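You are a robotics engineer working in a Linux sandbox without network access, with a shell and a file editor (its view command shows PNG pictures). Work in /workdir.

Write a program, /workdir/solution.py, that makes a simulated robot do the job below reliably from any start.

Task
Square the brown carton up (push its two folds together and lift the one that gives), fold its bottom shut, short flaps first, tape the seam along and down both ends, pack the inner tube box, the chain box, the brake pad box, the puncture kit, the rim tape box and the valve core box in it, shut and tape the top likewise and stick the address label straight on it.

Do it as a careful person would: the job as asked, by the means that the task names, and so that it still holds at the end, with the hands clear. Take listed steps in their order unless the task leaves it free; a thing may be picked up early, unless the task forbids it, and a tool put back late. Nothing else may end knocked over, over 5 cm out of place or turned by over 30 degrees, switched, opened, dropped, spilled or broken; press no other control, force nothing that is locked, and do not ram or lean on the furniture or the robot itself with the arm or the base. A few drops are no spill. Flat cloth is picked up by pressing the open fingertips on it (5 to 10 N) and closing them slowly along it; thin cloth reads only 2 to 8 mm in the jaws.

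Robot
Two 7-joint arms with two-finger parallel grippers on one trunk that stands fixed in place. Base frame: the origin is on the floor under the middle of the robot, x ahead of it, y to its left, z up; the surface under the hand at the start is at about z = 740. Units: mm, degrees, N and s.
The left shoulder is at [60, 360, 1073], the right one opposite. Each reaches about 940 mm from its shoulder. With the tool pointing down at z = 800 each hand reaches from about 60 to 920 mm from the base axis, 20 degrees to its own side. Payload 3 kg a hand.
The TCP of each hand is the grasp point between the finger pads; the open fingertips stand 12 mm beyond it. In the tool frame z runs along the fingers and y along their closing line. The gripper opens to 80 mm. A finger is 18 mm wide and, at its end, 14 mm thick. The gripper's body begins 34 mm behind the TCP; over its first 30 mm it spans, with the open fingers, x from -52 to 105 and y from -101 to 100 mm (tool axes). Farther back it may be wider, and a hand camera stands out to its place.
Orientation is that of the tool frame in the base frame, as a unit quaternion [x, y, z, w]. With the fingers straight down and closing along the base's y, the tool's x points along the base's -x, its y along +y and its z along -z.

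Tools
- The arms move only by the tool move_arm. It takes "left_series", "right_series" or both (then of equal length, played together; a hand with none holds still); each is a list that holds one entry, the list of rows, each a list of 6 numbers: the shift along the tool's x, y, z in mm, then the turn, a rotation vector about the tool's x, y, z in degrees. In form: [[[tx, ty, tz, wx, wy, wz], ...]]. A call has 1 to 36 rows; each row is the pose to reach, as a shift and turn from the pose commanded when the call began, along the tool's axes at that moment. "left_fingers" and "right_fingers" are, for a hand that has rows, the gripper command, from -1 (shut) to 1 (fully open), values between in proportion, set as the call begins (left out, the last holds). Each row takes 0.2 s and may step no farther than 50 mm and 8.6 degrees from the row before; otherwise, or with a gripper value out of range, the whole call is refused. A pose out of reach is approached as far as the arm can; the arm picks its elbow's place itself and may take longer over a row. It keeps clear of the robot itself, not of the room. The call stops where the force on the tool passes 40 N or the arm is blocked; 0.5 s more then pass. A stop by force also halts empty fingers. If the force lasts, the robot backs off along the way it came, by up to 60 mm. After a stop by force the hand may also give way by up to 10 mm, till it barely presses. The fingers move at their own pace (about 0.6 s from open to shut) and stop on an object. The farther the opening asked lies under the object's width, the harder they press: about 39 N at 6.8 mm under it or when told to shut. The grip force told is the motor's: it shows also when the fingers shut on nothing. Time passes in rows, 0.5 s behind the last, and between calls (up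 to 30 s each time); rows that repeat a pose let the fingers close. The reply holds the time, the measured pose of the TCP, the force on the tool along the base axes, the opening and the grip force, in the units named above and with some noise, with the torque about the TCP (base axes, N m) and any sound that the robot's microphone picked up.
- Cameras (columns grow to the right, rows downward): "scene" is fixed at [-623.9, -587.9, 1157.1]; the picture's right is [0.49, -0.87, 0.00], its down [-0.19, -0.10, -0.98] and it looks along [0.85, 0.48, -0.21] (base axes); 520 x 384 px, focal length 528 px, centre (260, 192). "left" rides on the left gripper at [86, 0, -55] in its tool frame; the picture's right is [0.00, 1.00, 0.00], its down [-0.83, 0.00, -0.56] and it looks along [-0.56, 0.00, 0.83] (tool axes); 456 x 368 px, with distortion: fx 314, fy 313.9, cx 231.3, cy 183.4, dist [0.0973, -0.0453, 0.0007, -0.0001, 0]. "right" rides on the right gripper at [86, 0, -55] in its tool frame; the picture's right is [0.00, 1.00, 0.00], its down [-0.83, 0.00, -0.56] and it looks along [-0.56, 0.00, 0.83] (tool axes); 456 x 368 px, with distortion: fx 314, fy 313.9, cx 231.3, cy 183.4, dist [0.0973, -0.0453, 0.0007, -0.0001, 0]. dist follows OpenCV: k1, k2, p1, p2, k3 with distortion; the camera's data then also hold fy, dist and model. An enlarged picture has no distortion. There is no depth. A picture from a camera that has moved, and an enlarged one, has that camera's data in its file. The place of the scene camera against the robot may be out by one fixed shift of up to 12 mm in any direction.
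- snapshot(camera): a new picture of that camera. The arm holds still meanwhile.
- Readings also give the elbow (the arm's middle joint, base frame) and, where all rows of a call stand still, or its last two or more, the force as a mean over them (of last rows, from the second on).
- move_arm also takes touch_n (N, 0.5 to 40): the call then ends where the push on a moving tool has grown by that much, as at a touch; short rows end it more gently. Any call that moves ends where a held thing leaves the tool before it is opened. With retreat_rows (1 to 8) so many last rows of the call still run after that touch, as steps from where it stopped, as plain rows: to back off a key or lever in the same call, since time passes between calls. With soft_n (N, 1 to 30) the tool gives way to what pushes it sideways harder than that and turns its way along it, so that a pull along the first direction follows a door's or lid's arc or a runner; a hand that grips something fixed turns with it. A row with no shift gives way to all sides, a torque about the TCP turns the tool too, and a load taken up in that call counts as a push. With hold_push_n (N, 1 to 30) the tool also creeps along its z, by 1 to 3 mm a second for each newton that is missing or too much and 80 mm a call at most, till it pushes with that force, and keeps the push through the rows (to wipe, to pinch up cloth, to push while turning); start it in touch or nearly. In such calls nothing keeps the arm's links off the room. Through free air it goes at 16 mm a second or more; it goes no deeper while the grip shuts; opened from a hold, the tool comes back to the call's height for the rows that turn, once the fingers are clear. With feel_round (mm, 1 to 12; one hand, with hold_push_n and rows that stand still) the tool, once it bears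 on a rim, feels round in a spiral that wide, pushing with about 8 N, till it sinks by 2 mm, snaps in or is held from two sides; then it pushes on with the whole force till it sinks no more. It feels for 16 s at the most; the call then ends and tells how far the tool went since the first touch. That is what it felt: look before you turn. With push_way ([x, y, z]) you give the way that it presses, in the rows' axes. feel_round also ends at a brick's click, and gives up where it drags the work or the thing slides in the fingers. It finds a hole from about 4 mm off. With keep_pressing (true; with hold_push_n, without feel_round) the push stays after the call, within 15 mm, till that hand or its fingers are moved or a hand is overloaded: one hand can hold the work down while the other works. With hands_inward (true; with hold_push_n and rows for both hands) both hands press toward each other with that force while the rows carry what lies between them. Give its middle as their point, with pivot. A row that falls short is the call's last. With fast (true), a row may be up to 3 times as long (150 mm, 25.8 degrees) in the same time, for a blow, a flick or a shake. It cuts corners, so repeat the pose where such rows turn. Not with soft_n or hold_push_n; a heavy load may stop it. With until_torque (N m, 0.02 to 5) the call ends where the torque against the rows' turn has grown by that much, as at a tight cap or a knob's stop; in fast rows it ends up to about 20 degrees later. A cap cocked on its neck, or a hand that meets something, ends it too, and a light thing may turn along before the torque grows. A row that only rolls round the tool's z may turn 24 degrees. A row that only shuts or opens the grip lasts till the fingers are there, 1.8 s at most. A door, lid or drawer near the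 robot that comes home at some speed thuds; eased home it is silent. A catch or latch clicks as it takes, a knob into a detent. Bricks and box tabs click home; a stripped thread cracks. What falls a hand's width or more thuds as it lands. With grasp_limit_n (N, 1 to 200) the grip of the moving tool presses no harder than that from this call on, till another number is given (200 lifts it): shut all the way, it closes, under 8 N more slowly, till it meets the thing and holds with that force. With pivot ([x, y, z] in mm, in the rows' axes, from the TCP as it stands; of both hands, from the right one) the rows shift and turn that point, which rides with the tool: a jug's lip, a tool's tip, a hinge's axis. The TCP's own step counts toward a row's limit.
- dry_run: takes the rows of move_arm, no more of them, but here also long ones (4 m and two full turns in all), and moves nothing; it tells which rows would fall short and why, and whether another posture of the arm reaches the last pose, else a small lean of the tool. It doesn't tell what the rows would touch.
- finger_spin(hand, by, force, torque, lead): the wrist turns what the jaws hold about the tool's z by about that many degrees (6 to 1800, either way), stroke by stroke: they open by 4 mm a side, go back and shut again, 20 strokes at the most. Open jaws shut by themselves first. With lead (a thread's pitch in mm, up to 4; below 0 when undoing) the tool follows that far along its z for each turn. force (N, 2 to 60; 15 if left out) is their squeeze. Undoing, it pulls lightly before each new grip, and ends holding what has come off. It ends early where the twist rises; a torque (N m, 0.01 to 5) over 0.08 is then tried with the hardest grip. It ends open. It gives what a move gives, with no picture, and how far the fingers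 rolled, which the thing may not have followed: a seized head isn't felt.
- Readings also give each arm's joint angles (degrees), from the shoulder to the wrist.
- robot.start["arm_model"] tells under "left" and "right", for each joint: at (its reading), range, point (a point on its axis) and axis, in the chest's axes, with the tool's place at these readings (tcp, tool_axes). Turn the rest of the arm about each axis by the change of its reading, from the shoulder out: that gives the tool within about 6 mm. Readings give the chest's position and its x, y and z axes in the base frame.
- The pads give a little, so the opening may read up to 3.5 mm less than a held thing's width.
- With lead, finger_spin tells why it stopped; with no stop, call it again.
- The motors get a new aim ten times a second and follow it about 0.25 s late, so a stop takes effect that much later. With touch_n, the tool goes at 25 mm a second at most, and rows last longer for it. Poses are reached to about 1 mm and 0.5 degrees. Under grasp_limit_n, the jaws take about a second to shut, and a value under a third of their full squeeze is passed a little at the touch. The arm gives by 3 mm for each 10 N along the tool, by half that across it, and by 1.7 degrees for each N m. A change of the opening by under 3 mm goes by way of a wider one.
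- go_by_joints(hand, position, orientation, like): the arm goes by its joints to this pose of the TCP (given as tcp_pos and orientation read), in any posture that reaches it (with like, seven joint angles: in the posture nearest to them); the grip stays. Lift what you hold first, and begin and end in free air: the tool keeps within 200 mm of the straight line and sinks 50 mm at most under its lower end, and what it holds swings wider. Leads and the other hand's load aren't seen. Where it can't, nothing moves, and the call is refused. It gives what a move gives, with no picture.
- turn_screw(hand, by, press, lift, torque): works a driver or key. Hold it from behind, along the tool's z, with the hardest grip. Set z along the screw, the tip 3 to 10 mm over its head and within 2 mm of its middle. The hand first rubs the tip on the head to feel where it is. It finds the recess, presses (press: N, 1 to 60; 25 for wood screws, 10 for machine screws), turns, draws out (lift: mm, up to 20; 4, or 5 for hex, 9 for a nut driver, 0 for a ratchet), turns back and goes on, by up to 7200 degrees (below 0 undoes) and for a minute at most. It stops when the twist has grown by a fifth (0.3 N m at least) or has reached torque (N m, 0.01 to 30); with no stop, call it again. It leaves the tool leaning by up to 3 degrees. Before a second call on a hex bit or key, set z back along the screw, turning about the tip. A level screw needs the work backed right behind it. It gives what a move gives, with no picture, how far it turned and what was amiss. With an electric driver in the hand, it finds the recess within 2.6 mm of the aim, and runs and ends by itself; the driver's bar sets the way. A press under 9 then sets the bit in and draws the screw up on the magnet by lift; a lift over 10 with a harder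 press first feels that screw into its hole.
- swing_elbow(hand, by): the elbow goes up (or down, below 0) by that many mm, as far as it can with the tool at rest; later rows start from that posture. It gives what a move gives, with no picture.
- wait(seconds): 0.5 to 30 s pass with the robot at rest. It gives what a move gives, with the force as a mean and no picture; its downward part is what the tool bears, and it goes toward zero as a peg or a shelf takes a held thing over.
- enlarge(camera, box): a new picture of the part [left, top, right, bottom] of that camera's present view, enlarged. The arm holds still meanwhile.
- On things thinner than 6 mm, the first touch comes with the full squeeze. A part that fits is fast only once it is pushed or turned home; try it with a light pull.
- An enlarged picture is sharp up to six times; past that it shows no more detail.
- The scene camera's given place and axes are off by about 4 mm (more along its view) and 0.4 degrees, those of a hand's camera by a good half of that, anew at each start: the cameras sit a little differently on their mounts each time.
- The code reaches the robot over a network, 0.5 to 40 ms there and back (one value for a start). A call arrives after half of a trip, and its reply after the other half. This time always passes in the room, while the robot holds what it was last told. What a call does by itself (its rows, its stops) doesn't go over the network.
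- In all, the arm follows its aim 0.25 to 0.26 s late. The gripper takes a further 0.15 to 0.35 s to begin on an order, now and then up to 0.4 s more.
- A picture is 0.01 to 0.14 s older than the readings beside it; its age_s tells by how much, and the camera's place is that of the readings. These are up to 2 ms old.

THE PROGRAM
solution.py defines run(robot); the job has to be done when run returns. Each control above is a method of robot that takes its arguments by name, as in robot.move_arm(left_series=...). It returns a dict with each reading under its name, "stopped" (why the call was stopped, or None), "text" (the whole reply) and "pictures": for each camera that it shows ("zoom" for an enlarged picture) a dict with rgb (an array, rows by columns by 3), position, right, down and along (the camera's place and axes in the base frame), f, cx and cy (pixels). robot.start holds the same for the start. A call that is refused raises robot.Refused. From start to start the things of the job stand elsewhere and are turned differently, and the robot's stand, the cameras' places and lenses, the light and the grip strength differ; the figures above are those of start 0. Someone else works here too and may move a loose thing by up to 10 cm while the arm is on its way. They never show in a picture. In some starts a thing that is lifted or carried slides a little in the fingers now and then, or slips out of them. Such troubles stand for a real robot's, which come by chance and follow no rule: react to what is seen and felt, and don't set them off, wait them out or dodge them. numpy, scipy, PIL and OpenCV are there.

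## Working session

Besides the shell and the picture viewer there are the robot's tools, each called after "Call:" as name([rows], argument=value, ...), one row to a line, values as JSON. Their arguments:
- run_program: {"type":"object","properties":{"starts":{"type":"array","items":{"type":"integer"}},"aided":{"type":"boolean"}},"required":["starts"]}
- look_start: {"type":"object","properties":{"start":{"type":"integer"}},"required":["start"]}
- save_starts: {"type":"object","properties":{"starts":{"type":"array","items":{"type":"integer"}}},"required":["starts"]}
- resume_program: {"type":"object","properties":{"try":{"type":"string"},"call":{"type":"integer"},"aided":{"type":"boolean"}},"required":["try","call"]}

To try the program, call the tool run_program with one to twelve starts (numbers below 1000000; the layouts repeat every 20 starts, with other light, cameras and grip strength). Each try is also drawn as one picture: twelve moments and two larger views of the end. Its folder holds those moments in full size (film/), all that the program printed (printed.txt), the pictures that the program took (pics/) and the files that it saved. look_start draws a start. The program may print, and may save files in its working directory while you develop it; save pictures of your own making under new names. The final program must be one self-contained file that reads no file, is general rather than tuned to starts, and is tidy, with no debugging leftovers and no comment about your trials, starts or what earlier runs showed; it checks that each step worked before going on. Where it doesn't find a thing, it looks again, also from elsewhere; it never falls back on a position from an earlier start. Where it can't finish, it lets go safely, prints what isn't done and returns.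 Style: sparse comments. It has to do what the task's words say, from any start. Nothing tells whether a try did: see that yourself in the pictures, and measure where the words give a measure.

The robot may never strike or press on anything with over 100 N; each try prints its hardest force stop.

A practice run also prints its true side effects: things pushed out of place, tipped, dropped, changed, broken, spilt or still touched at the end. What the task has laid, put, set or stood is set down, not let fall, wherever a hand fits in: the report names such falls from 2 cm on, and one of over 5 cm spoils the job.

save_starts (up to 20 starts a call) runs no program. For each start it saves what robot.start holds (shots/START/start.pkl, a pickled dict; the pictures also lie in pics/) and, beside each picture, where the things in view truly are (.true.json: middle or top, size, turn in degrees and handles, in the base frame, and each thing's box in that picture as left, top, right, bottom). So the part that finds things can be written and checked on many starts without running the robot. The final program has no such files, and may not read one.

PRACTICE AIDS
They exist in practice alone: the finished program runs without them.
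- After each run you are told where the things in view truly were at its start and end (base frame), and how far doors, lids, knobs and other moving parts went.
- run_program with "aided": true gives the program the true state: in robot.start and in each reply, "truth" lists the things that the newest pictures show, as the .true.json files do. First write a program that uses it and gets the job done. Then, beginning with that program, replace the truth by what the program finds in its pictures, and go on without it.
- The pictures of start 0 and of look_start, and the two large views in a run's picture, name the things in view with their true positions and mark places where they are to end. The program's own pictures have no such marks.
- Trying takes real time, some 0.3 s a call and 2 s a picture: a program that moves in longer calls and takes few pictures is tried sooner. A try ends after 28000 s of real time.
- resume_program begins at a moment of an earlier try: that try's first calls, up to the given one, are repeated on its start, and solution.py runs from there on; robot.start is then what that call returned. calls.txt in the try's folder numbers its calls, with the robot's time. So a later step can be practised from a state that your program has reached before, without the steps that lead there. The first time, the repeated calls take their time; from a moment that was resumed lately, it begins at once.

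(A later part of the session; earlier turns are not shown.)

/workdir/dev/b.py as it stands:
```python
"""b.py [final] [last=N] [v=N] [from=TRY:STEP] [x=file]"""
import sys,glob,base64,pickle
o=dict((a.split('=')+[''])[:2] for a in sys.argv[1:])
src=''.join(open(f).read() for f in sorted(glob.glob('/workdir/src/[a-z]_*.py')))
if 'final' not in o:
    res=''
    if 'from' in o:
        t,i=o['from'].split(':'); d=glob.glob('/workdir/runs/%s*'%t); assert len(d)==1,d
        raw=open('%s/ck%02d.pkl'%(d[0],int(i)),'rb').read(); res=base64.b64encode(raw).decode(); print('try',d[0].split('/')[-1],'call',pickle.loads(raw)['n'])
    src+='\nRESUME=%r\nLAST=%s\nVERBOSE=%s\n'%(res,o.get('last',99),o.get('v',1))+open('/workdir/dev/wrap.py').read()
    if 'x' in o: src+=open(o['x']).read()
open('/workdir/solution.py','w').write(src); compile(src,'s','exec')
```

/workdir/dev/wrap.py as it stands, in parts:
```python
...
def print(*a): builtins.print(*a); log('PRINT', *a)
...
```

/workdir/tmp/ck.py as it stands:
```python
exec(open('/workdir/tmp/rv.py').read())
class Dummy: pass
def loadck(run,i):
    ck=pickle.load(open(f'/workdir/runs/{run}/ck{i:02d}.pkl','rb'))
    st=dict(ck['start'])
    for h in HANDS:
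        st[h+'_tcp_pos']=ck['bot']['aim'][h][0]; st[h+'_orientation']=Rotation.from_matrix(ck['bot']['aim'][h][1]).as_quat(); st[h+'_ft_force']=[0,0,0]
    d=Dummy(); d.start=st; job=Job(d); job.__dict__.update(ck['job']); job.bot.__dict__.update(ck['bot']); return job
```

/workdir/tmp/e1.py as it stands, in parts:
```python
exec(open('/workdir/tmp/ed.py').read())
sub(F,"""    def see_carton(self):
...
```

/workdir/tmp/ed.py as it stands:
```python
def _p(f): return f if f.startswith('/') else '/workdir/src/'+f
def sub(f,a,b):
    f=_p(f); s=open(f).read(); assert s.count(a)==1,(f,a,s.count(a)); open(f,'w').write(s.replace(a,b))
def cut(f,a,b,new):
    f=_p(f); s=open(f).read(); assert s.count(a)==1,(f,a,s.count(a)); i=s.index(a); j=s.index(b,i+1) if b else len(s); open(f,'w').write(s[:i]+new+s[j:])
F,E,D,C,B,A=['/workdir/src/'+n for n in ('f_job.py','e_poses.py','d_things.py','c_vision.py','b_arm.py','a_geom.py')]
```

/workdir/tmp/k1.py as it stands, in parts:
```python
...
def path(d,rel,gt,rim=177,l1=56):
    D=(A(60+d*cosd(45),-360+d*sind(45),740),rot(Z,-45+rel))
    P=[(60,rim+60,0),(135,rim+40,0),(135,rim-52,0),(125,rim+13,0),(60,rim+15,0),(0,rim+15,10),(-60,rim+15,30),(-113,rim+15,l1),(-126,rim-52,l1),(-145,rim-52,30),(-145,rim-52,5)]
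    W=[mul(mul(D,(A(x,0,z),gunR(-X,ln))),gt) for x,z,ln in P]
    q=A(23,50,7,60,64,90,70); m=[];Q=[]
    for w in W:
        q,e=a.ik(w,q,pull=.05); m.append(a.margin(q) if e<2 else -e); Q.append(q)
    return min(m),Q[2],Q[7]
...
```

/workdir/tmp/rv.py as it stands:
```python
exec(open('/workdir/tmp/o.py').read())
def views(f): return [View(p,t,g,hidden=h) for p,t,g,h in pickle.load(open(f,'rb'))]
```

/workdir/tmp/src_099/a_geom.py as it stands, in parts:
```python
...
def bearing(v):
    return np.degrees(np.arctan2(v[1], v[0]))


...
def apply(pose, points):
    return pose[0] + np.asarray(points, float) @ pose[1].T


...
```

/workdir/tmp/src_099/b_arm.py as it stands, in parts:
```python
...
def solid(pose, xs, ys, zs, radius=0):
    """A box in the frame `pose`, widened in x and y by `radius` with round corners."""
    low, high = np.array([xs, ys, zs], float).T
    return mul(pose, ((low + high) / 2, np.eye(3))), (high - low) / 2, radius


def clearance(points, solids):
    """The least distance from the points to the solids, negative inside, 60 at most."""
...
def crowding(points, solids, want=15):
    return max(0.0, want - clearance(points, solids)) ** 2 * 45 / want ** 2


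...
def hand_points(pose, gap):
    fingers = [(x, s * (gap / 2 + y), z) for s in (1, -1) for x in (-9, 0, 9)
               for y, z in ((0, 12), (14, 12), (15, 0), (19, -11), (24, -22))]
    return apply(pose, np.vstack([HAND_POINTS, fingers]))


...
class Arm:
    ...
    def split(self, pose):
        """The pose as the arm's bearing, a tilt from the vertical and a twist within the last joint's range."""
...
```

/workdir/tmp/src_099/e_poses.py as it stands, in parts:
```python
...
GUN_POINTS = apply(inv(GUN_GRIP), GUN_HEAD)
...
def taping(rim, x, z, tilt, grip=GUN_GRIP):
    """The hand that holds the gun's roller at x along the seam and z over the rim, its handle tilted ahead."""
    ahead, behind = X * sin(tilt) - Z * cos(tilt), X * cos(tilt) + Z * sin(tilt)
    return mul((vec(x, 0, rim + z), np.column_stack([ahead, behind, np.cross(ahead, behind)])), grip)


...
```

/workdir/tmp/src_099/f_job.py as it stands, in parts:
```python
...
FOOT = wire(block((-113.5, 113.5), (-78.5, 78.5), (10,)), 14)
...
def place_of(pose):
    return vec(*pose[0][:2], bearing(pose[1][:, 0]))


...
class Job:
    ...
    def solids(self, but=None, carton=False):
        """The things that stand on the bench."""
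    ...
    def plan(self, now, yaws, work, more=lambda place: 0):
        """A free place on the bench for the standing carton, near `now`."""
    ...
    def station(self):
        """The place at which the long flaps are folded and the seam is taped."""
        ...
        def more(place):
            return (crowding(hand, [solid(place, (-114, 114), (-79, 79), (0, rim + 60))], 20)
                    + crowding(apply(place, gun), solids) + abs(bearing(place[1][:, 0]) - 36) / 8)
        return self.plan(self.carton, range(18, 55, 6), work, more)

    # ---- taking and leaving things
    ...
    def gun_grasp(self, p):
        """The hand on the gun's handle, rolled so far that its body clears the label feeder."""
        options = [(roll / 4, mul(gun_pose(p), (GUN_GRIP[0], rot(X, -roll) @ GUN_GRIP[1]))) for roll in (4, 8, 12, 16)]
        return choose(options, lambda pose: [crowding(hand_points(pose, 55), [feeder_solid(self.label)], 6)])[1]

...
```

View /workdir/tmp/m.png

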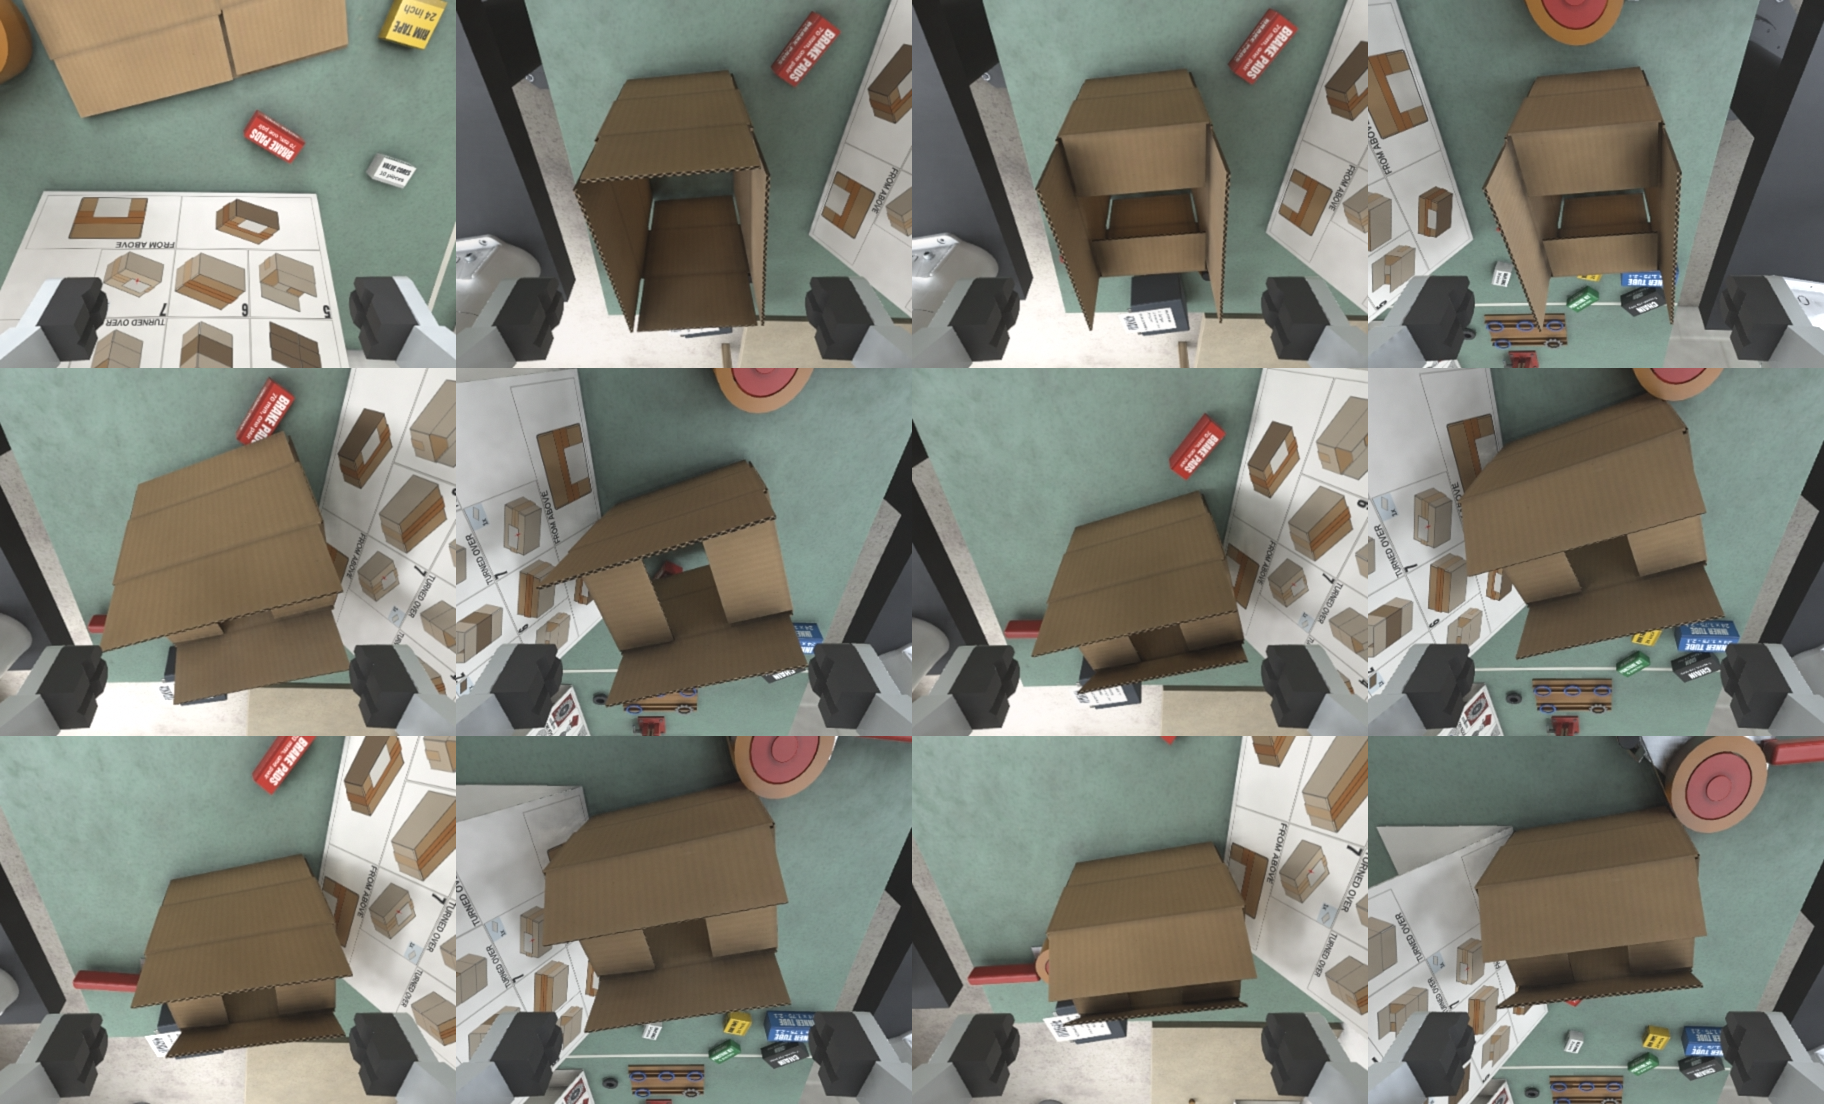

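```bash
cd /workdir; cat > tmp/st.py <<'E'
exec(open('/workdir/tmp/ck.py').read())
import glob,os,sys
I=int(sys.argv[1])
runs=sorted((os.path.basename(d) for d in glob.glob('/workdir/runs/09[0128]_*') if os.path.exists(d+'/ck%02d.pkl'%I)),key=lambda r:(int(r.split('start')[1])%20,-int(r[:3])))
seen=set()
for r in runs:
    lay=int(r.split('start')[1])%20
    if lay in seen and lay!=12: continue
    seen.add(lay)
    j=loadck(r,I); C=[0]; ch=choose
    def choose(*a,ch=ch):
        x=ch(*a); C[0]=x[0]; return x
    p=j.station(); c=C[0]; choose=ch
    hand = np.vstack([hand_points(j.gun_grasp((*j.gun[:3], pitch, 0)), 55) for pitch in (0, 25, 50)])
    print(lay,r[9:],np.round(place_of(p)).astype(int),'cost %.0f foot %.0f hand %.0f gun %.0f'%(c,clearance(apply(p,FOOT),j.solids()),clearance(hand,[solid(p,(-114,114),(-79,79),(0,j.rim+60))]),clearance(apply(p,apply(taping(j.rim,145,-52,0),GUN_POINTS)),j.solids())))
E
python3 dev/b.py; python3 tmp/st.py 4 > tmp/a4.txt & python3 tmp/st.py 17 > tmp/a17.txt; wait
python3 - <<'E'
exec(open('/workdir/tmp/ed.py').read())
sub(F,"""            return (crowding(hand, [solid(place, (-114, 114), (-79, 79), (0, rim + 60))], 20)
                    + crowding(apply(place, gun), solids) + abs(bearing(place[1][:, 0]) - 36) / 8)
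        return self.plan(self.carton, range(18, 55, 6), work, more)
""","""            yaw = place_of(place)[2]
            return (crowding(hand, [solid(place, (-114, 114), (-79, 79), (0, rim + 60))], 20)
                    + crowding(apply(place, gun), solids) + abs(yaw - 36) / 8 + 8 * (yaw < 15))
        return self.plan(self.carton, range(6, 55, 6), work, more)
""")
E
python3 dev/b.py; python3 tmp/st.py 4 > tmp/b4.txt & python3 tmp/st.py 17 > tmp/b17.txt; wait; paste tmp/a4.txt tmp/b4.txt; paste tmp/a17.txt tmp/b17.txt
```

```text
0 400 [534  66  18] cost 3 foot 60 hand 48 gun 60	0 400 [534  66  18] cost 3 foot 60 hand 48 gun 60
1 361 [556 -66  18] cost 7 foot 41 hand 58 gun 60	1 361 [556 -66  18] cost 7 foot 41 hand 58 gun 60
2 462 [468 110  30] cost 4 foot 26 hand 60 gun 60	2 462 [468 110  30] cost 4 foot 26 hand 60 gun 60
3 403 [494 110  24] cost 2 foot 60 hand 58 gun 60	3 403 [494 110  24] cost 2 foot 60 hand 58 gun 60
4 404 [468 110  30] cost 3 foot 25 hand 25 gun 60	4 404 [468 110  30] cost 3 foot 25 hand 25 gun 60
5 465 [490 110  24] cost 3 foot 34 hand 60 gun 60	5 465 [534  66  18] cost 3 foot 60 hand 60 gun 60
6 406 [538  66  18] cost 3 foot 31 hand 60 gun 60	6 406 [538  66  18] cost 3 foot 31 hand 60 gun 60
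7 407 [494 110  24] cost 3 foot 28 hand 60 gun 60	7 407 [538  66  18] cost 3 foot 36 hand 60 gun 60
8 468 [542  66  18] cost 3 foot 60 hand 26 gun 60	8 468 [542  66  18] cost 3 foot 60 hand 26 gun 60
9 469 [538  66  18] cost 3 foot 36 hand 60 gun 60	9 469 [538  66  18] cost 3 foot 36 hand 60 gun 60
10 470 [496 110  24] cost 2 foot 31 hand 60 gun 60	10 470 [496 110  24] cost 2 foot 31 hand 60 gun 60
11 471 [544  44  18] cost 3 foot 55 hand 60 gun 60	11 471 [544  44  18] cost 3 foot 55 hand 60 gun 60
12 472 [556 -66  18] cost 30 foot 8 hand 23 gun 39	12 472 [424  88   6] cost 30 foot 23 hand 60 gun 60
12 412 [556 -66  18] cost 28 foot 9 hand 20 gun 38	12 412 [424  88   6] cost 29 foot 24 hand 60 gun 60
12 352 [556 -66  18] cost 26 foot 10 hand 20 gun 39	12 352 [424  88   6] cost 30 foot 22 hand 60 gun 60
13 373 [490 110  24] cost 2 foot 60 hand 60 gun 60	13 373 [490 110  24] cost 2 foot 60 hand 60 gun 60
14 474 [468 -22  30] cost 23 foot 20 hand 60 gun 60	14 474 [468 -22  30] cost 23 foot 20 hand 60 gun 60
15 475 [490  66  30] cost 5 foot 24 hand 60 gun 60	15 475 [490  66  30] cost 5 foot 24 hand 60 gun 60
16 476 [566 -22  18] cost 7 foot 60 hand 60 gun 60	16 476 [566 -22  18] cost 7 foot 60 hand 60 gun 60
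17 357 [490 110  24] cost 2 foot 50 hand 60 gun 60	17 357 [490 110  24] cost 2 foot 50 hand 60 gun 60
18 478 [540  66  18] cost 3 foot 60 hand 28 gun 60	18 478 [540  66  18] cost 3 foot 60 hand 28 gun 60
19 479 [490 -44  30] cost 17 foot 22 hand 60 gun 60	19 479 [490 -44  30] cost 17 foot 22 hand 60 gun 60
0 400 [490 176  18] cost 5 foot 60 hand 60 gun 60	0 400 [490 154  18] cost 5 foot 60 hand 60 gun 60
1 361 [534  22  18] cost 17 foot 60 hand 60 gun 60	1 361 [556 -22   6] cost 20 foot 60 hand 60 gun 60
2 462 [468 110  18] cost 9 foot 60 hand 60 gun 60	2 462 [468  88  18] cost 11 foot 60 hand 60 gun 60
3 403 [494 176  18] cost 4 foot 60 hand 60 gun 60	3 403 [494 176  18] cost 4 foot 60 hand 60 gun 60
4 404 [490 176  18] cost 4 foot 60 hand 60 gun 45	4 404 [490 154  18] cost 5 foot 60 hand 60 gun 44
5 465 [534 110  18] cost 7 foot 60 hand 60 gun 60	5 465 [534  88  18] cost 8 foot 60 hand 60 gun 60
6 406 [516  88  18] cost 10 foot 60 hand 60 gun 60	6 406 [494  66  18] cost 12 foot 60 hand 60 gun 60
7 407 [494  88  18] cost 10 foot 60 hand 60 gun 60	7 407 [538  44  18] cost 14 foot 60 hand 60 gun 60
8 468 [520 132  18] cost 7 foot 60 hand 60 gun 60	8 468 [542  88  18] cost 8 foot 60 hand 46 gun 60
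9 469 [560  66  18] cost 11 foot 60 hand 60 gun 60	9 469 [560  22  18] cost 16 foot 60 hand 60 gun 60
10 470 [518 132  18] cost 6 foot 60 hand 60 gun 60	10 470 [540  88  18] cost 8 foot 60 hand 60 gun 60
11 471 [544  88  18] cost 9 foot 60 hand 60 gun 60	11 471 [544  88  18] cost 9 foot 60 hand 60 gun 60
12 472 [468  66  18] cost 14 foot 60 hand 60 gun 60	12 472 [490  22  18] cost 19 foot 60 hand 60 gun 49
12 412 [490  66  18] cost 13 foot 60 hand 60 gun 49	12 412 [468  44  18] cost 17 foot 60 hand 60 gun 60
12 352 [468  66  18] cost 13 foot 60 hand 60 gun 60	12 352 [490   0  18] cost 21 foot 60 hand 60 gun 47
13 333 [512 132  18] cost 5 foot 60 hand 60 gun 60	13 333 [534 110  18] cost 6 foot 60 hand 60 gun 60
14 474 [468  66  18] cost 14 foot 60 hand 60 gun 60	14 474 [490  22  18] cost 18 foot 60 hand 60 gun 60
15 475 [490  88  18] cost 11 foot 60 hand 60 gun 60	15 475 [468  66  18] cost 13 foot 60 hand 60 gun 60
16 476 [566 -22  18] cost 23 foot 60 hand 60 gun 60	16 476 [588  88   6] cost 14 foot 60 hand 60 gun 60
17 357 [534 110  18] cost 7 foot 60 hand 60 gun 60	17 357 [490  88  18] cost 10 foot 60 hand 60 gun 60
18 478 [518 132  18] cost 7 foot 60 hand 60 gun 60	18 478 [540  88  18] cost 8 foot 60 hand 48 gun 60
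19 479 [490  44  18] cost 16 foot 60 hand 60 gun 60	19 479 [512   0  18] cost 21 foot 60 hand 60 gun 60
```

```bash
cd /workdir && diff -r src tmp/src_099; grep -n "def station" -A60 src/f_job.py; grep -n "def best_place" -A70 src/f_job.py
```

```text
diff -r src/f_job.py tmp/src_099/f_job.py
238d237
<             yaw = place_of(place)[2]
240,241c239,240
<                     + crowding(apply(place, gun), solids) + abs(yaw - 36) / 8 + 8 * (yaw < 15))
<         return self.plan(self.carton, range(6, 55, 6), work, more)
---
>                     + crowding(apply(place, gun), solids) + abs(bearing(place[1][:, 0]) - 36) / 8)
>         return self.plan(self.carton, range(18, 55, 6), work, more)
227:    def station(self):
228-        """The place at which the long flaps are folded and the seam is taped."""
229-        rim = self.rim
230-        rolling = [taping(rim, *case) for case in ((150, 30, 0), (140, -52, 0), (-127, -60, 56), (-160, 83, 20))]
231-        work = joined(both(on_end, (-20, rim - 27, 15)), both(on_long, (rim, min(self.flaps[2:]), 0, 30), (rim, 90)),
232-                      [[on_seam(rim, 0), beside_seam(rim, 0)], [gun_ready(rim), *rolling]])
233-        hand = np.vstack([hand_points(self.gun_grasp((*self.gun[:3], pitch, 0)), 55) for pitch in (0, 25, 50)])
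234-        gun = apply(taping(rim, 145, -52, 0), GUN_POINTS)
235-        solids = self.solids()
236-
237-        def more(place):
238-            yaw = place_of(place)[2]
239-            return (crowding(hand, [solid(place, (-114, 114), (-79, 79), (0, rim + 60))], 20)
240-                    + crowding(apply(place, gun), solids) + abs(yaw - 36) / 8 + 8 * (yaw < 15))
241-        return self.plan(self.carton, range(6, 55, 6), work, more)
242-
243-    # ---- taking and leaving things
244-
245-    def squeeze(self):
246-        """The force with which the hands press toward each other."""
247-        bot = self.bot
248-        return (bot.force('left') - bot.force('right')) @ unit(bot.aim['left'][0] - bot.aim['right'][0]) / 2
249-
250-    def clamp(self, carton, grip, later, hands=HANDS, gap=80, lift=0):
251-        """Takes the carton between both hands with grip(side, press), and returns their poses in its frame."""
252-        def at(press, dz=0):
253-            return dict(zip(hands, carried(both(grip, (press,)), up(carton, dz))))
254-        self.bot.travel(**{hand: poses[0] for hand, poses in at(-18).items()}, gaps=gap,
255-                        then=dict(zip(hands, carried(both(grip, (2,)), carton, *later))))
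256-        press, dz = 2, 0
257-        while press < 16:
258-            self.bot.move(**at(press, dz), step=8, hold=2)
259-            self.clamped = self.squeeze() > 4
260-            if self.squeeze() < 11:
261-                press += (13.5 - self.squeeze()) / 3.2
262-            elif dz < lift:
263-                dz = lift
264-            else:
265-                return both(grip, (press,))
266-        raise Failed('the hands do not get hold of the carton')
267-
268-    def bear(self, *ways, **options):
269-        """Moves the hands that hold the carton."""
270-        self.bot.move(*ways, **options)
271-        if self.squeeze() < 2.5:
272-            self.clamped = False
273-            raise Failed('the carton has slipped out of the hands')
274-
275-    def set_down(self, place, held, clear):
276-        self.bot.move(*carried(held, up(place, 7)), step=20)
277-        self.bot.move(*carried(held, place), step=3, hold=1)
278-        self.clamped = False
279-        self.bot.move(*carried(clear, place), step=7)
280-
281-    def drag(self, way):
282-        """Slides the flat carton with the fingertips pressed on it."""
283-        bot, hands = self.bot, hands_at(self.flat)
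284-
285-        def on(presses, *places):
286-            return {hand: [mul(place, on_flat(side, press)) for place in places]
287-                    for hand, side, press in zip(hands, (1, -1), presses)}
155:    def best_place(self, places, work, hands=HANDS, more=lambda place: 0):
156-        """Of (cost, place) pairs, the place at which the hands reach the poses of `work` with the most room."""
157-        places, solids = sorted(places, key=lambda pair: pair[0])[:400], self.solids()
158-        strain = sum(self.bot.arm[hand].postures([mul(place, pose) for _, place in places for pose in poses])[1]
159-                     .reshape(len(places), -1).max(1) for hand, poses in zip(hands, work))
160-        points = np.vstack([hand_points(pose, 80) for poses in work for pose in poses])
161-
162-        def troubles(place):
163-            yield crowding(apply(place, points), solids)
164-            yield more(place)
165-        return choose([(cost + extra, place) for (cost, place), extra in zip(places, strain)], troubles)[1]
166-
167-    def plan(self, now, yaws, work, more=lambda place: 0):
168-        """A free place on the bench for the standing carton, near `now`."""
169-        def cost(place):
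170-            foot = apply(place, FOOT)
171-            return (0.01 * np.linalg.norm(place[0] - now[0]) + crowding(foot, solids, 28)
172-                    + max(0, self.edge + 5 - foot[:, 0].min()) / 6)
173-        solids, xs = self.solids(), np.arange(max(self.edge + 60, 380), 660, 22)
174-        places = [spot(*p) for p in itertools.product(xs, range(-132, 201, 22), yaws)]
175-        return self.best_place([(cost(place), place) for place in places], work, more=more)
176-
177-    def plan_drag(self):
178-        """The way along which to slide the flat carton so that the fingers get at its folds."""
179-        flat, solids, foot = self.flat, self.solids(), underside(0, 0)
180-        room = min(clearance(apply(flat, foot), solids), 10)
181-
182-        def way(goal):
183-            return [between(flat, goal, k, FLAT_MIDDLE) for k in np.linspace(0, 1, 6)]
184-
185-        def troubles(goal):
186-            yield max(0, self.edge + 30 - apply(goal, block((0,), (-260, 110), (0,)))[:, 0].min()) / 3
187-            yield from (max(0, room - clearance(apply(place, foot), solids)) ** 2 for place in way(goal)[::-1])
188-            yield self.plan_touch(goal)[0] + askew(goal, hands_at(flat)) / 12
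189-        moves = itertools.product(range(-60, 61, 20), range(-48, 49, 12), range(-18, 19, 6))
190-        return way(choose([(4 * any((dx, dy, turn)) + np.hypot(dx, dy) / 25 + abs(turn) / 15,
191-                            touch(apply(flat, FLAT_MIDDLE) + (dx, dy, 0), rot(Z, turn) @ flat[1], FLAT_MIDDLE))
192-                           for dx, dy, turn in moves], troubles)[1])
193-
194-    def plan_tube(self, touches):
195-        """Where the carton is to lie once it is squared."""
196-        flat, solids, foot = self.flat, self.solids(), underside(90, 0)
197-        hands = hands_at(flat)
198-
199-        def cost(place):
200-            return (np.linalg.norm(place[0] - apply(flat, -80 * Y)) / 60 + angle(place[1].T @ flat[1]) / 40
201-                    + askew(place, hands) / 12 + crowding(apply(place, foot), solids)
202-                    + max(0, self.edge + 70 - place[0][0]) / 3)
203-
204-        def swept(a, tip):
205-            fingers = [hand_points(on_fold(side, *touches, a, tip, 0), 50 - 30 * side) for side in (1, -1)]
206-            return np.vstack([underside(a, tip), *fingers])
207-
208-        def on_the_way(place):
209-            return max(crowding(apply(sliding(flat, place, a), points), solids, 8) for a, points in passing)
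210-        passing = [(a, swept(a, tip)) for a, tip, _ in opening_steps()[10::3]]
211-        moves = itertools.product(range(-150, 151, 25), range(-175, -24, 25), range(-63, 64, 9))
212-        places = [mul(flat, spot(*move, 0)) for move in moves]
213-        work = joined(both(on_fold, (*touches, *LOWERING[0]), (*touches, *LOWERING[-1])),
214-                      both(on_tube, (-18, (-30, -30))))
215-        return self.best_place([(cost(place), place) for place in places], work, hands, on_the_way)
216-
217-    def plan_touch(self, flat):
218-        """The cost of, and the place and twist for, the fingers at the folds of the flat carton."""
219-        solids = self.solids()
220-
221-        def crowded(touches):
222-            for side, gap, weight in ((-1, 80, 0.5), (1, 40, 0.25)):
223-                yield crowding(hand_points(mul(flat, on_fold(side, *touches, 2, 0, -6)), gap), solids, 10) * weight
224-        options = itertools.product((-40, -25, -10, 15, 40), (-50, -25, 0, 25, 50))
225-        return choose([(abs(x + 10) / 30 + abs(twist) / 15, (x, twist)) for x, twist in options], crowded)
```

```bash
cd /workdir && cat tmp/st.py; cat tmp/a4.txt; cat tmp/a17.txt; grep -n "def look_from" -A30 src/f_job.py; grep -n "def fold_longs" -A70 src/f_job.py
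```

```text
exec(open('/workdir/tmp/ck.py').read())
import glob,os,sys
I=int(sys.argv[1])
runs=sorted((os.path.basename(d) for d in glob.glob('/workdir/runs/09[0128]_*') if os.path.exists(d+'/ck%02d.pkl'%I)),key=lambda r:(int(r.split('start')[1])%20,-int(r[:3])))
seen=set()
for r in runs:
    lay=int(r.split('start')[1])%20
    if lay in seen and lay!=12: continue
    seen.add(lay)
    j=loadck(r,I); C=[0]; ch=choose
    def choose(*a,ch=ch):
        x=ch(*a); C[0]=x[0]; return x
    p=j.station(); c=C[0]; choose=ch
    hand = np.vstack([hand_points(j.gun_grasp((*j.gun[:3], pitch, 0)), 55) for pitch in (0, 25, 50)])
    print(lay,r[9:],np.round(place_of(p)).astype(int),'cost %.0f foot %.0f hand %.0f gun %.0f'%(c,clearance(apply(p,FOOT),j.solids()),clearance(hand,[solid(p,(-114,114),(-79,79),(0,j.rim+60))]),clearance(apply(p,apply(taping(j.rim,145,-52,0),GUN_POINTS)),j.solids())))
0 400 [534  66  18] cost 3 foot 60 hand 48 gun 60
1 361 [556 -66  18] cost 7 foot 41 hand 58 gun 60
2 462 [468 110  30] cost 4 foot 26 hand 60 gun 60
3 403 [494 110  24] cost 2 foot 60 hand 58 gun 60
4 404 [468 110  30] cost 3 foot 25 hand 25 gun 60
5 465 [490 110  24] cost 3 foot 34 hand 60 gun 60
6 406 [538  66  18] cost 3 foot 31 hand 60 gun 60
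7 407 [494 110  24] cost 3 foot 28 hand 60 gun 60
8 468 [542  66  18] cost 3 foot 60 hand 26 gun 60
9 469 [538  66  18] cost 3 foot 36 hand 60 gun 60
10 470 [496 110  24] cost 2 foot 31 hand 60 gun 60
11 471 [544  44  18] cost 3 foot 55 hand 60 gun 60
12 472 [556 -66  18] cost 30 foot 8 hand 23 gun 39
12 412 [556 -66  18] cost 28 foot 9 hand 20 gun 38
12 352 [556 -66  18] cost 26 foot 10 hand 20 gun 39
13 373 [490 110  24] cost 2 foot 60 hand 60 gun 60
14 474 [468 -22  30] cost 23 foot 20 hand 60 gun 60
15 475 [490  66  30] cost 5 foot 24 hand 60 gun 60
16 476 [566 -22  18] cost 7 foot 60 hand 60 gun 60
17 357 [490 110  24] cost 2 foot 50 hand 60 gun 60
18 478 [540  66  18] cost 3 foot 60 hand 28 gun 60
19 479 [490 -44  30] cost 17 foot 22 hand 60 gun 60
0 400 [490 176  18] cost 5 foot 60 hand 60 gun 60
1 361 [534  22  18] cost 17 foot 60 hand 60 gun 60
2 462 [468 110  18] cost 9 foot 60 hand 60 gun 60
3 403 [494 176  18] cost 4 foot 60 hand 60 gun 60
4 404 [490 176  18] cost 4 foot 60 hand 60 gun 45
5 465 [534 110  18] cost 7 foot 60 hand 60 gun 60
6 406 [516  88  18] cost 10 foot 60 hand 60 gun 60
7 407 [494  88  18] cost 10 foot 60 hand 60 gun 60
8 468 [520 132  18] cost 7 foot 60 hand 60 gun 60
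9 469 [560  66  18] cost 11 foot 60 hand 60 gun 60
10 470 [518 132  18] cost 6 foot 60 hand 60 gun 60
11 471 [544  88  18] cost 9 foot 60 hand 60 gun 60
12 472 [468  66  18] cost 14 foot 60 hand 60 gun 60
12 412 [490  66  18] cost 13 foot 60 hand 60 gun 49
12 352 [468  66  18] cost 13 foot 60 hand 60 gun 60
13 333 [512 132  18] cost 5 foot 60 hand 60 gun 60
14 474 [468  66  18] cost 14 foot 60 hand 60 gun 60
15 475 [490  88  18] cost 11 foot 60 hand 60 gun 60
16 476 [566 -22  18] cost 23 foot 60 hand 60 gun 60
17 357 [534 110  18] cost 7 foot 60 hand 60 gun 60
18 478 [518 132  18] cost 7 foot 60 hand 60 gun 60
19 479 [490  44  18] cost 16 foot 60 hand 60 gun 60
64:    def look_from(self, poses):
65-        self.bot.travel(**poses, gaps=80)
66-        for hand in poses:
67-            self.bot.unwind(hand)
68-        return [self.bot.look(hand) for hand in poses]
69-
70-    def seek(self, what, finder, *sources):
71-        """What the finder makes of the first set of views in which it finds the thing."""
72-        for source in sources:
73-            found = finder(source())
74-            if found is not None:
75-                return found
76-        raise Unseen(f'the {what} is not to be seen')
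77-
78-    def look_around(self, pose, height, turn=0, distance=430):
79-        """Pictures from both hands, one on each side of something of that height."""
80-        return self.look_from({hand: camera_pose(up(pose, height / 2)[0], side * heading(90 + turn), 36, distance)
81-                               for hand, side in zip(HANDS, (1, -1))})
82-
83-    def around(self, pose, height):
84-        return [functools.partial(self.look_around, pose, height, *case) for case in ((0, 430), (-25, 480), (20, 480))]
85-
86-    def see_flat(self):
87-        self.flat = spot(*self.seek('flat carton', lambda views: find_flat(views, self.flat[0][:2]),
88-                                    *self.around((apply(self.flat, FLAT_MIDDLE), None), 0), self.scan))
89-
90-    def find_carton(self, views):
91-        """Looks for the carton, leaving out the roll of tape, which has nearly its colour."""
92-        gun = mul(self.bot.pose('right'), inv(GUN_GRIP)) if 'right' in self.held else gun_pose(self.gun)
93-        for view in views:
94-            view.valid *= 1 - view.mask([apply(gun, GUN_HEAD)])
499:    def fold_longs(self):
500-        """Folds both long flaps over the short ones; they spring back about half way."""
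501-        bot, rim, carton = self.bot, self.rim, self.carton
502-        begin = [round(a) if a < -15 else 0 for a in self.flaps[2:]]
503-
504-        def arc(side, a):
505-            return [mul(carton, on_long(side, rim, b)) for b in (*range(a, 0, 8), *range(0, 91, 10))]
506-        if self.flaps[2] > -35 or self.flaps[3] > 15:
507-            self.start_at(on_long, (rim, min(begin), 0, 20), (rim, 90), 60)
508-            bot.move(arc(1, min(begin)), arc(-1, min(begin)), step=10, hold=2)
509-        else:
510-            # The goods keep the short flaps from being bent far in, so one hand holds them down at first.
511-            bot.travel(mul(carton, on_shorts(40)), mul(carton, on_long(-1, rim, begin[1], 0, 30)),
512-                       gaps={'left': 80, 'right': 60},
513-                       then={'left': arc(1, begin[0])[::4], 'right': arc(-1, begin[0])[::4]})
514-            bot.move(left=mul(carton, on_shorts(-4)), step=12, hold=1)
515-            bot.move(right=arc(-1, begin[1]) + [mul(carton, on_long(-1, rim, 90, -3.5))], step=10, hold=2)
516-            beside = mul(carton, on_long(1, rim, begin[0], 0, 30))
517-            bot.move(left=[mul(carton, on_shorts(90)), up(beside, 100), beside], gaps=60)
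518-            bot.move(left=arc(1, begin[0]), step=10, hold=2)
519-        # A crease that was bent outward before needs longer to set.
520-        self.sweep(on_long, [(rim, 90, -3.5)], hold=2 if rim == RIM_BOTTOM_UP else 30)
521-        self.sweep(on_long, [(rim, 70), (rim, 50), (rim, 30), (rim, 30, 20)], step=15)
522-        self.flaps[2:] = 42
523-        self.see_carton()
524-        if min(self.flaps[2:]) < 28:
525-            raise Failed('the long flaps do not stay in')
526-
527-    def gun_grasp(self, p):
528-        """The hand on the gun's handle, rolled so far that its body clears the label feeder."""
529-        options = [(roll / 4, mul(gun_pose(p), (GUN_GRIP[0], rot(X, -roll) @ GUN_GRIP[1]))) for roll in (4, 8, 12, 16)]
530-        return choose(options, lambda pose: [crowding(hand_points(pose, 55), [feeder_solid(self.label)], 6)])[1]
531-
532-    def stand_by(self):
533-        self.bot.travel(left=camera_pose(up(self.carton, 100)[0], Y, 36, 430))
534-
535-    def see_gun(self):
536-        def see():
537-            self.gun = self.close_in('tape gun', 'right', self.gun, find_gun, self.gun_grasp, 110, 50)
538-        try:
539-            see()
540-        except Unseen:
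541-            self.right_gun()
542-            see()
543-
544-    def right_gun(self):
545-        """Gets a gun that has tumbled to lie on its side plate again."""
546-        p = self.seek('tape gun', lambda views: find_tumbled_gun(views, self.gun, self.edge), self.scan)
547-        home = self.gun if self.gun_home is None else self.gun_home
548-        if p[4]:
549-            self.make_way(p, home)
550-            self.stand_by()
551-            (self.tip_gun if p[4] == 90 else self.turn_gun)(p, home)
552-            self.see_carton()
553-        self.gun = home.copy() if p[4] else p
554-        self.stand_by()
555-
556-    def make_way(self, p, goal):
557-        """Sets the carton aside if it would hinder the hand that rights the gun."""
558-        def hindrance(place):
559-            return crowding(points, carton_solids(place, self.rim, self.flaps), 20)
560-        poses = [on_roll(spot(*q[:3]), a) if p[4] == 90 else on_tail(q, a) for q in (p, goal) for a in (0, 36)]
561-        points = np.vstack([*gun_model(p, [GUN_HEAD]), *(hand_points(pose, 80) for pose in poses)])
562-        if hindrance(self.carton) > 25:
563-            self.carry(self.plan(self.carton, range(18, 91, 12), both(on_end, (-20, self.rim - 27, 15)), hindrance))
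564-            self.see_carton()
565-
566-    def tip_gun(self, p, goal):
567-        """Takes the upright gun by its roll and tips it over at the goal."""
568-        bot, place = self.bot, mul(spot(*goal[:3]), (-25 * Y, np.eye(3)))
569-        self.reach('tape gun', 'right', on_roll(spot(*p[:3]), 0), 80)
```

```bash
cd /workdir && ls runs | grep 099; ls runs/099*512* ; grep -n "def crowding" -A14 src/*.py; grep -n "def clearance" -A14 src/*.py;  grep -n "def choose" -A20 src/*.py; grep -n "def to_station" -A25 src/f_job.py; grep -n "def carry" -A40 src/f_job.py; grep -n "troubled" src/*.py; cat src/z_run.py
```

```text
099_start500
099_start501
099_start503
099_start504
099_start506
099_start507
099_start510
099_start512
099_start513
099_start517
099_start518
099_start519
calls.txt
film
film.png
pics
printed.txt
solution.py
src/b_arm.py:23:def crowding(points, solids, want=15):
src/b_arm.py-24-    return max(0.0, want - clearance(points, solids)) ** 2 * 45 / want ** 2
src/b_arm.py-25-
src/b_arm.py-26-
src/b_arm.py-27-def wire(corners, step=11):
src/b_arm.py-28-    """Points along all lines between the corners."""
src/b_arm.py-29-    lines = [np.linspace(a, b, int(np.linalg.norm(a - b) / step) + 2) for a, b in itertools.combinations(corners, 2)]
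src/b_arm.py-30-    points = np.vstack(lines)
src/b_arm.py-31-    return points[np.unique(np.round(points / step), axis=0, return_index=True)[1]]
src/b_arm.py-32-
src/b_arm.py-33-
src/b_arm.py-34-HAND_PARTS = (np.vstack([block((-22, 22), (-101, 101), (-34,)), block((-30, 30), (-101, 101), (-64, -98))]),
src/b_arm.py-35-              block((-52, -30), (-22, 22), (-38, -78)),
src/b_arm.py-36-              np.vstack([block((x,), (-15, 15), (z,))
src/b_arm.py-37-                         for x, z in ((89, -51), (105, -64), (70, -58), (90, -85), (30, -73))]),
src/b_arm.py:10:def clearance(points, solids):
src/b_arm.py-11-    """The least distance from the points to the solids, negative inside, 60 at most."""
src/b_arm.py-12-    least = 60.0
src/b_arm.py-13-    for (centre, R), half, radius in solids:
src/b_arm.py-14-        q = np.abs((points - centre) @ R) - half
src/b_arm.py-15-        q = q[(q < least + radius).all(1)]
src/b_arm.py-16-        if len(q):
src/b_arm.py-17-            flat = np.hypot(*np.maximum(q[:, :2], 0).T) + np.minimum(q[:, :2].max(1), 0) - radius
src/b_arm.py-18-            d = np.hypot(np.maximum(flat, 0), np.maximum(q[:, 2], 0)) + np.minimum(np.maximum(flat, q[:, 2]), 0)
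src/b_arm.py-19-            least = min(least, d.min())
src/b_arm.py-20-    return least
src/b_arm.py-21-
src/b_arm.py-22-
src/b_arm.py-23-def crowding(points, solids, want=15):
src/b_arm.py-24-    return max(0.0, want - clearance(points, solids)) ** 2 * 45 / want ** 2
src/b_arm.py:48:def choose(options, troubles):
src/b_arm.py-49-    """Of (cost, option) pairs, the total and option with the least cost plus the sum of troubles(option)."""
src/b_arm.py-50-    best = np.inf, None
src/b_arm.py-51-    for cost, option in sorted(options, key=lambda pair: pair[0]):
src/b_arm.py-52-        if cost >= best[0]:
src/b_arm.py-53-            break
src/b_arm.py-54-        for more in troubles(option):
src/b_arm.py-55-            cost += more
src/b_arm.py-56-            if cost >= best[0]:
src/b_arm.py-57-                break
src/b_arm.py-58-        else:
src/b_arm.py-59-            best = cost, option
src/b_arm.py-60-    return best
src/b_arm.py-61-
src/b_arm.py-62-
src/b_arm.py-63-class Arm:
src/b_arm.py-64-    """The kinematics of one arm, for many poses at once."""
src/b_arm.py-65-
src/b_arm.py-66-    def __init__(self, start, hand):
src/b_arm.py-67-        model, chest = start['arm_model'][hand], vec(*start['chest position'])
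src/b_arm.py-68-        self.at = vec(*model['at'])
493:    def to_station(self):
494-        goal = self.station()
495-        if not is_near(goal, self.carton, 20, 5):
496-            self.carry(goal)
497-            self.see_carton()
498-
499-    def fold_longs(self):
500-        """Folds both long flaps over the short ones; they spring back about half way."""
501-        bot, rim, carton = self.bot, self.rim, self.carton
502-        begin = [round(a) if a < -15 else 0 for a in self.flaps[2:]]
503-
504-        def arc(side, a):
505-            return [mul(carton, on_long(side, rim, b)) for b in (*range(a, 0, 8), *range(0, 91, 10))]
506-        if self.flaps[2] > -35 or self.flaps[3] > 15:
507-            self.start_at(on_long, (rim, min(begin), 0, 20), (rim, 90), 60)
508-            bot.move(arc(1, min(begin)), arc(-1, min(begin)), step=10, hold=2)
509-        else:
510-            # The goods keep the short flaps from being bent far in, so one hand holds them down at first.
511-            bot.travel(mul(carton, on_shorts(40)), mul(carton, on_long(-1, rim, begin[1], 0, 30)),
512-                       gaps={'left': 80, 'right': 60},
513-                       then={'left': arc(1, begin[0])[::4], 'right': arc(-1, begin[0])[::4]})
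514-            bot.move(left=mul(carton, on_shorts(-4)), step=12, hold=1)
515-            bot.move(right=arc(-1, begin[1]) + [mul(carton, on_long(-1, rim, 90, -3.5))], step=10, hold=2)
516-            beside = mul(carton, on_long(1, rim, begin[0], 0, 30))
517-            bot.move(left=[mul(carton, on_shorts(90)), up(beside, 100), beside], gaps=60)
518-            bot.move(left=arc(1, begin[0]), step=10, hold=2)
308:    def carry(self, goal):
309-        def grip(side, press):
310-            return on_end(side, press, self.rim - 27, 15)
311-        way = [between(self.carton, goal, k) for k in np.linspace(0, 1, 8)]
312-        lift = 7 if clearance(np.vstack([apply(place, FOOT) for place in way]), self.solids()) > 8 else 68
313-        held = self.clamp(self.carton, grip, [up(way[4], lift), goal])
314-        self.bear(*carried(held, *(up(place, lift) for place in way)), step=14, turn=4)
315-        self.carton = goal
316-        self.set_down(goal, held, both(grip, (-20,)))
317-
318-    def sweep(self, pose, cases, **options):
319-        self.bot.move(*carried(both(pose, *cases), self.carton), **options)
320-
321-    def start_at(self, pose, first, last, gap):
322-        begins, ends = zip(*carried(both(pose, first, last), self.carton))
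323-        self.bot.travel(*begins, gaps=gap, then={hand: [end] for hand, end in zip(HANDS, ends)})
324-
325-    def reach(self, what, hand, grasp, opening, leeway=6):
326-        bot = self.bot
327-        bot.travel(**{hand: up(grasp, 45)}, gaps=opening)
328-        bot.move(**{hand: grasp}, step=8, touch_n=9)
329-        if bot.pose(hand)[0][2] > grasp[0][2] + leeway:
330-            raise Failed(f'the fingers do not get round the {what}')
331-
332-    def grip(self, what, hand, width, opening):
333-        with contextlib.suppress(Failed):
334-            self.bot.move(gaps={hand: 0}, hold=5)
335-        if self.bot.reply['stopped'] or abs(self.bot.gap(hand) - width) > 4.5:
336-            self.bot.move(gaps={hand: opening}, hold=3)
337-            raise Failed(f'the {what} is not in the hand')
338-
339-    def put(self, hand, pose, opening, leeway=np.inf, touch_n=3.5):
340-        """Lowers what the hand holds until it touches, and leaves it there."""
341-        bot = self.bot
342-        bot.travel(**{hand: up(pose, 50)}, then={hand: [pose]} if hand == 'left' else None)
343-        bot.move(**{hand: up(pose, -10)}, step=4, touch_n=touch_n)
344-        if bot.pose(hand)[0][2] - pose[0][2] > leeway:
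345-            raise Failed('something is in the way')
346-        bot.move(gaps={hand: opening}, hold=3)
347-        del self.held[hand]
348-        bot.move(**{hand: up(bot.aim[hand], 110)}, step=14)
src/f_job.py:51:        self.troubled = 0  # how often the present step has failed
src/f_job.py:410:        if self.troubled < 2 and (share < 0.3 or (moved > (25, 12)).any()):
src/f_job.py:490:        if min(self.flaps[:2]) < 50 - 6 * self.troubled:
src/f_job.py:594:        cramped = self.troubled > 1 or room < 2
src/f_job.py:720:            if self.troubled:
src/f_job.py:987:        for self.troubled in range(tries):


def run(robot):
    job = Job(robot)
    steps = job.steps()
    for done, (name, step) in enumerate(steps):
        try:
            job.attempt(name, step)
        except Failed as trouble:
            print(f'Stopped, because {trouble}. Not done:', '; '.join(name for name, _ in steps[done:]))
            return
    print('The carton is packed, taped and labelled.')
```

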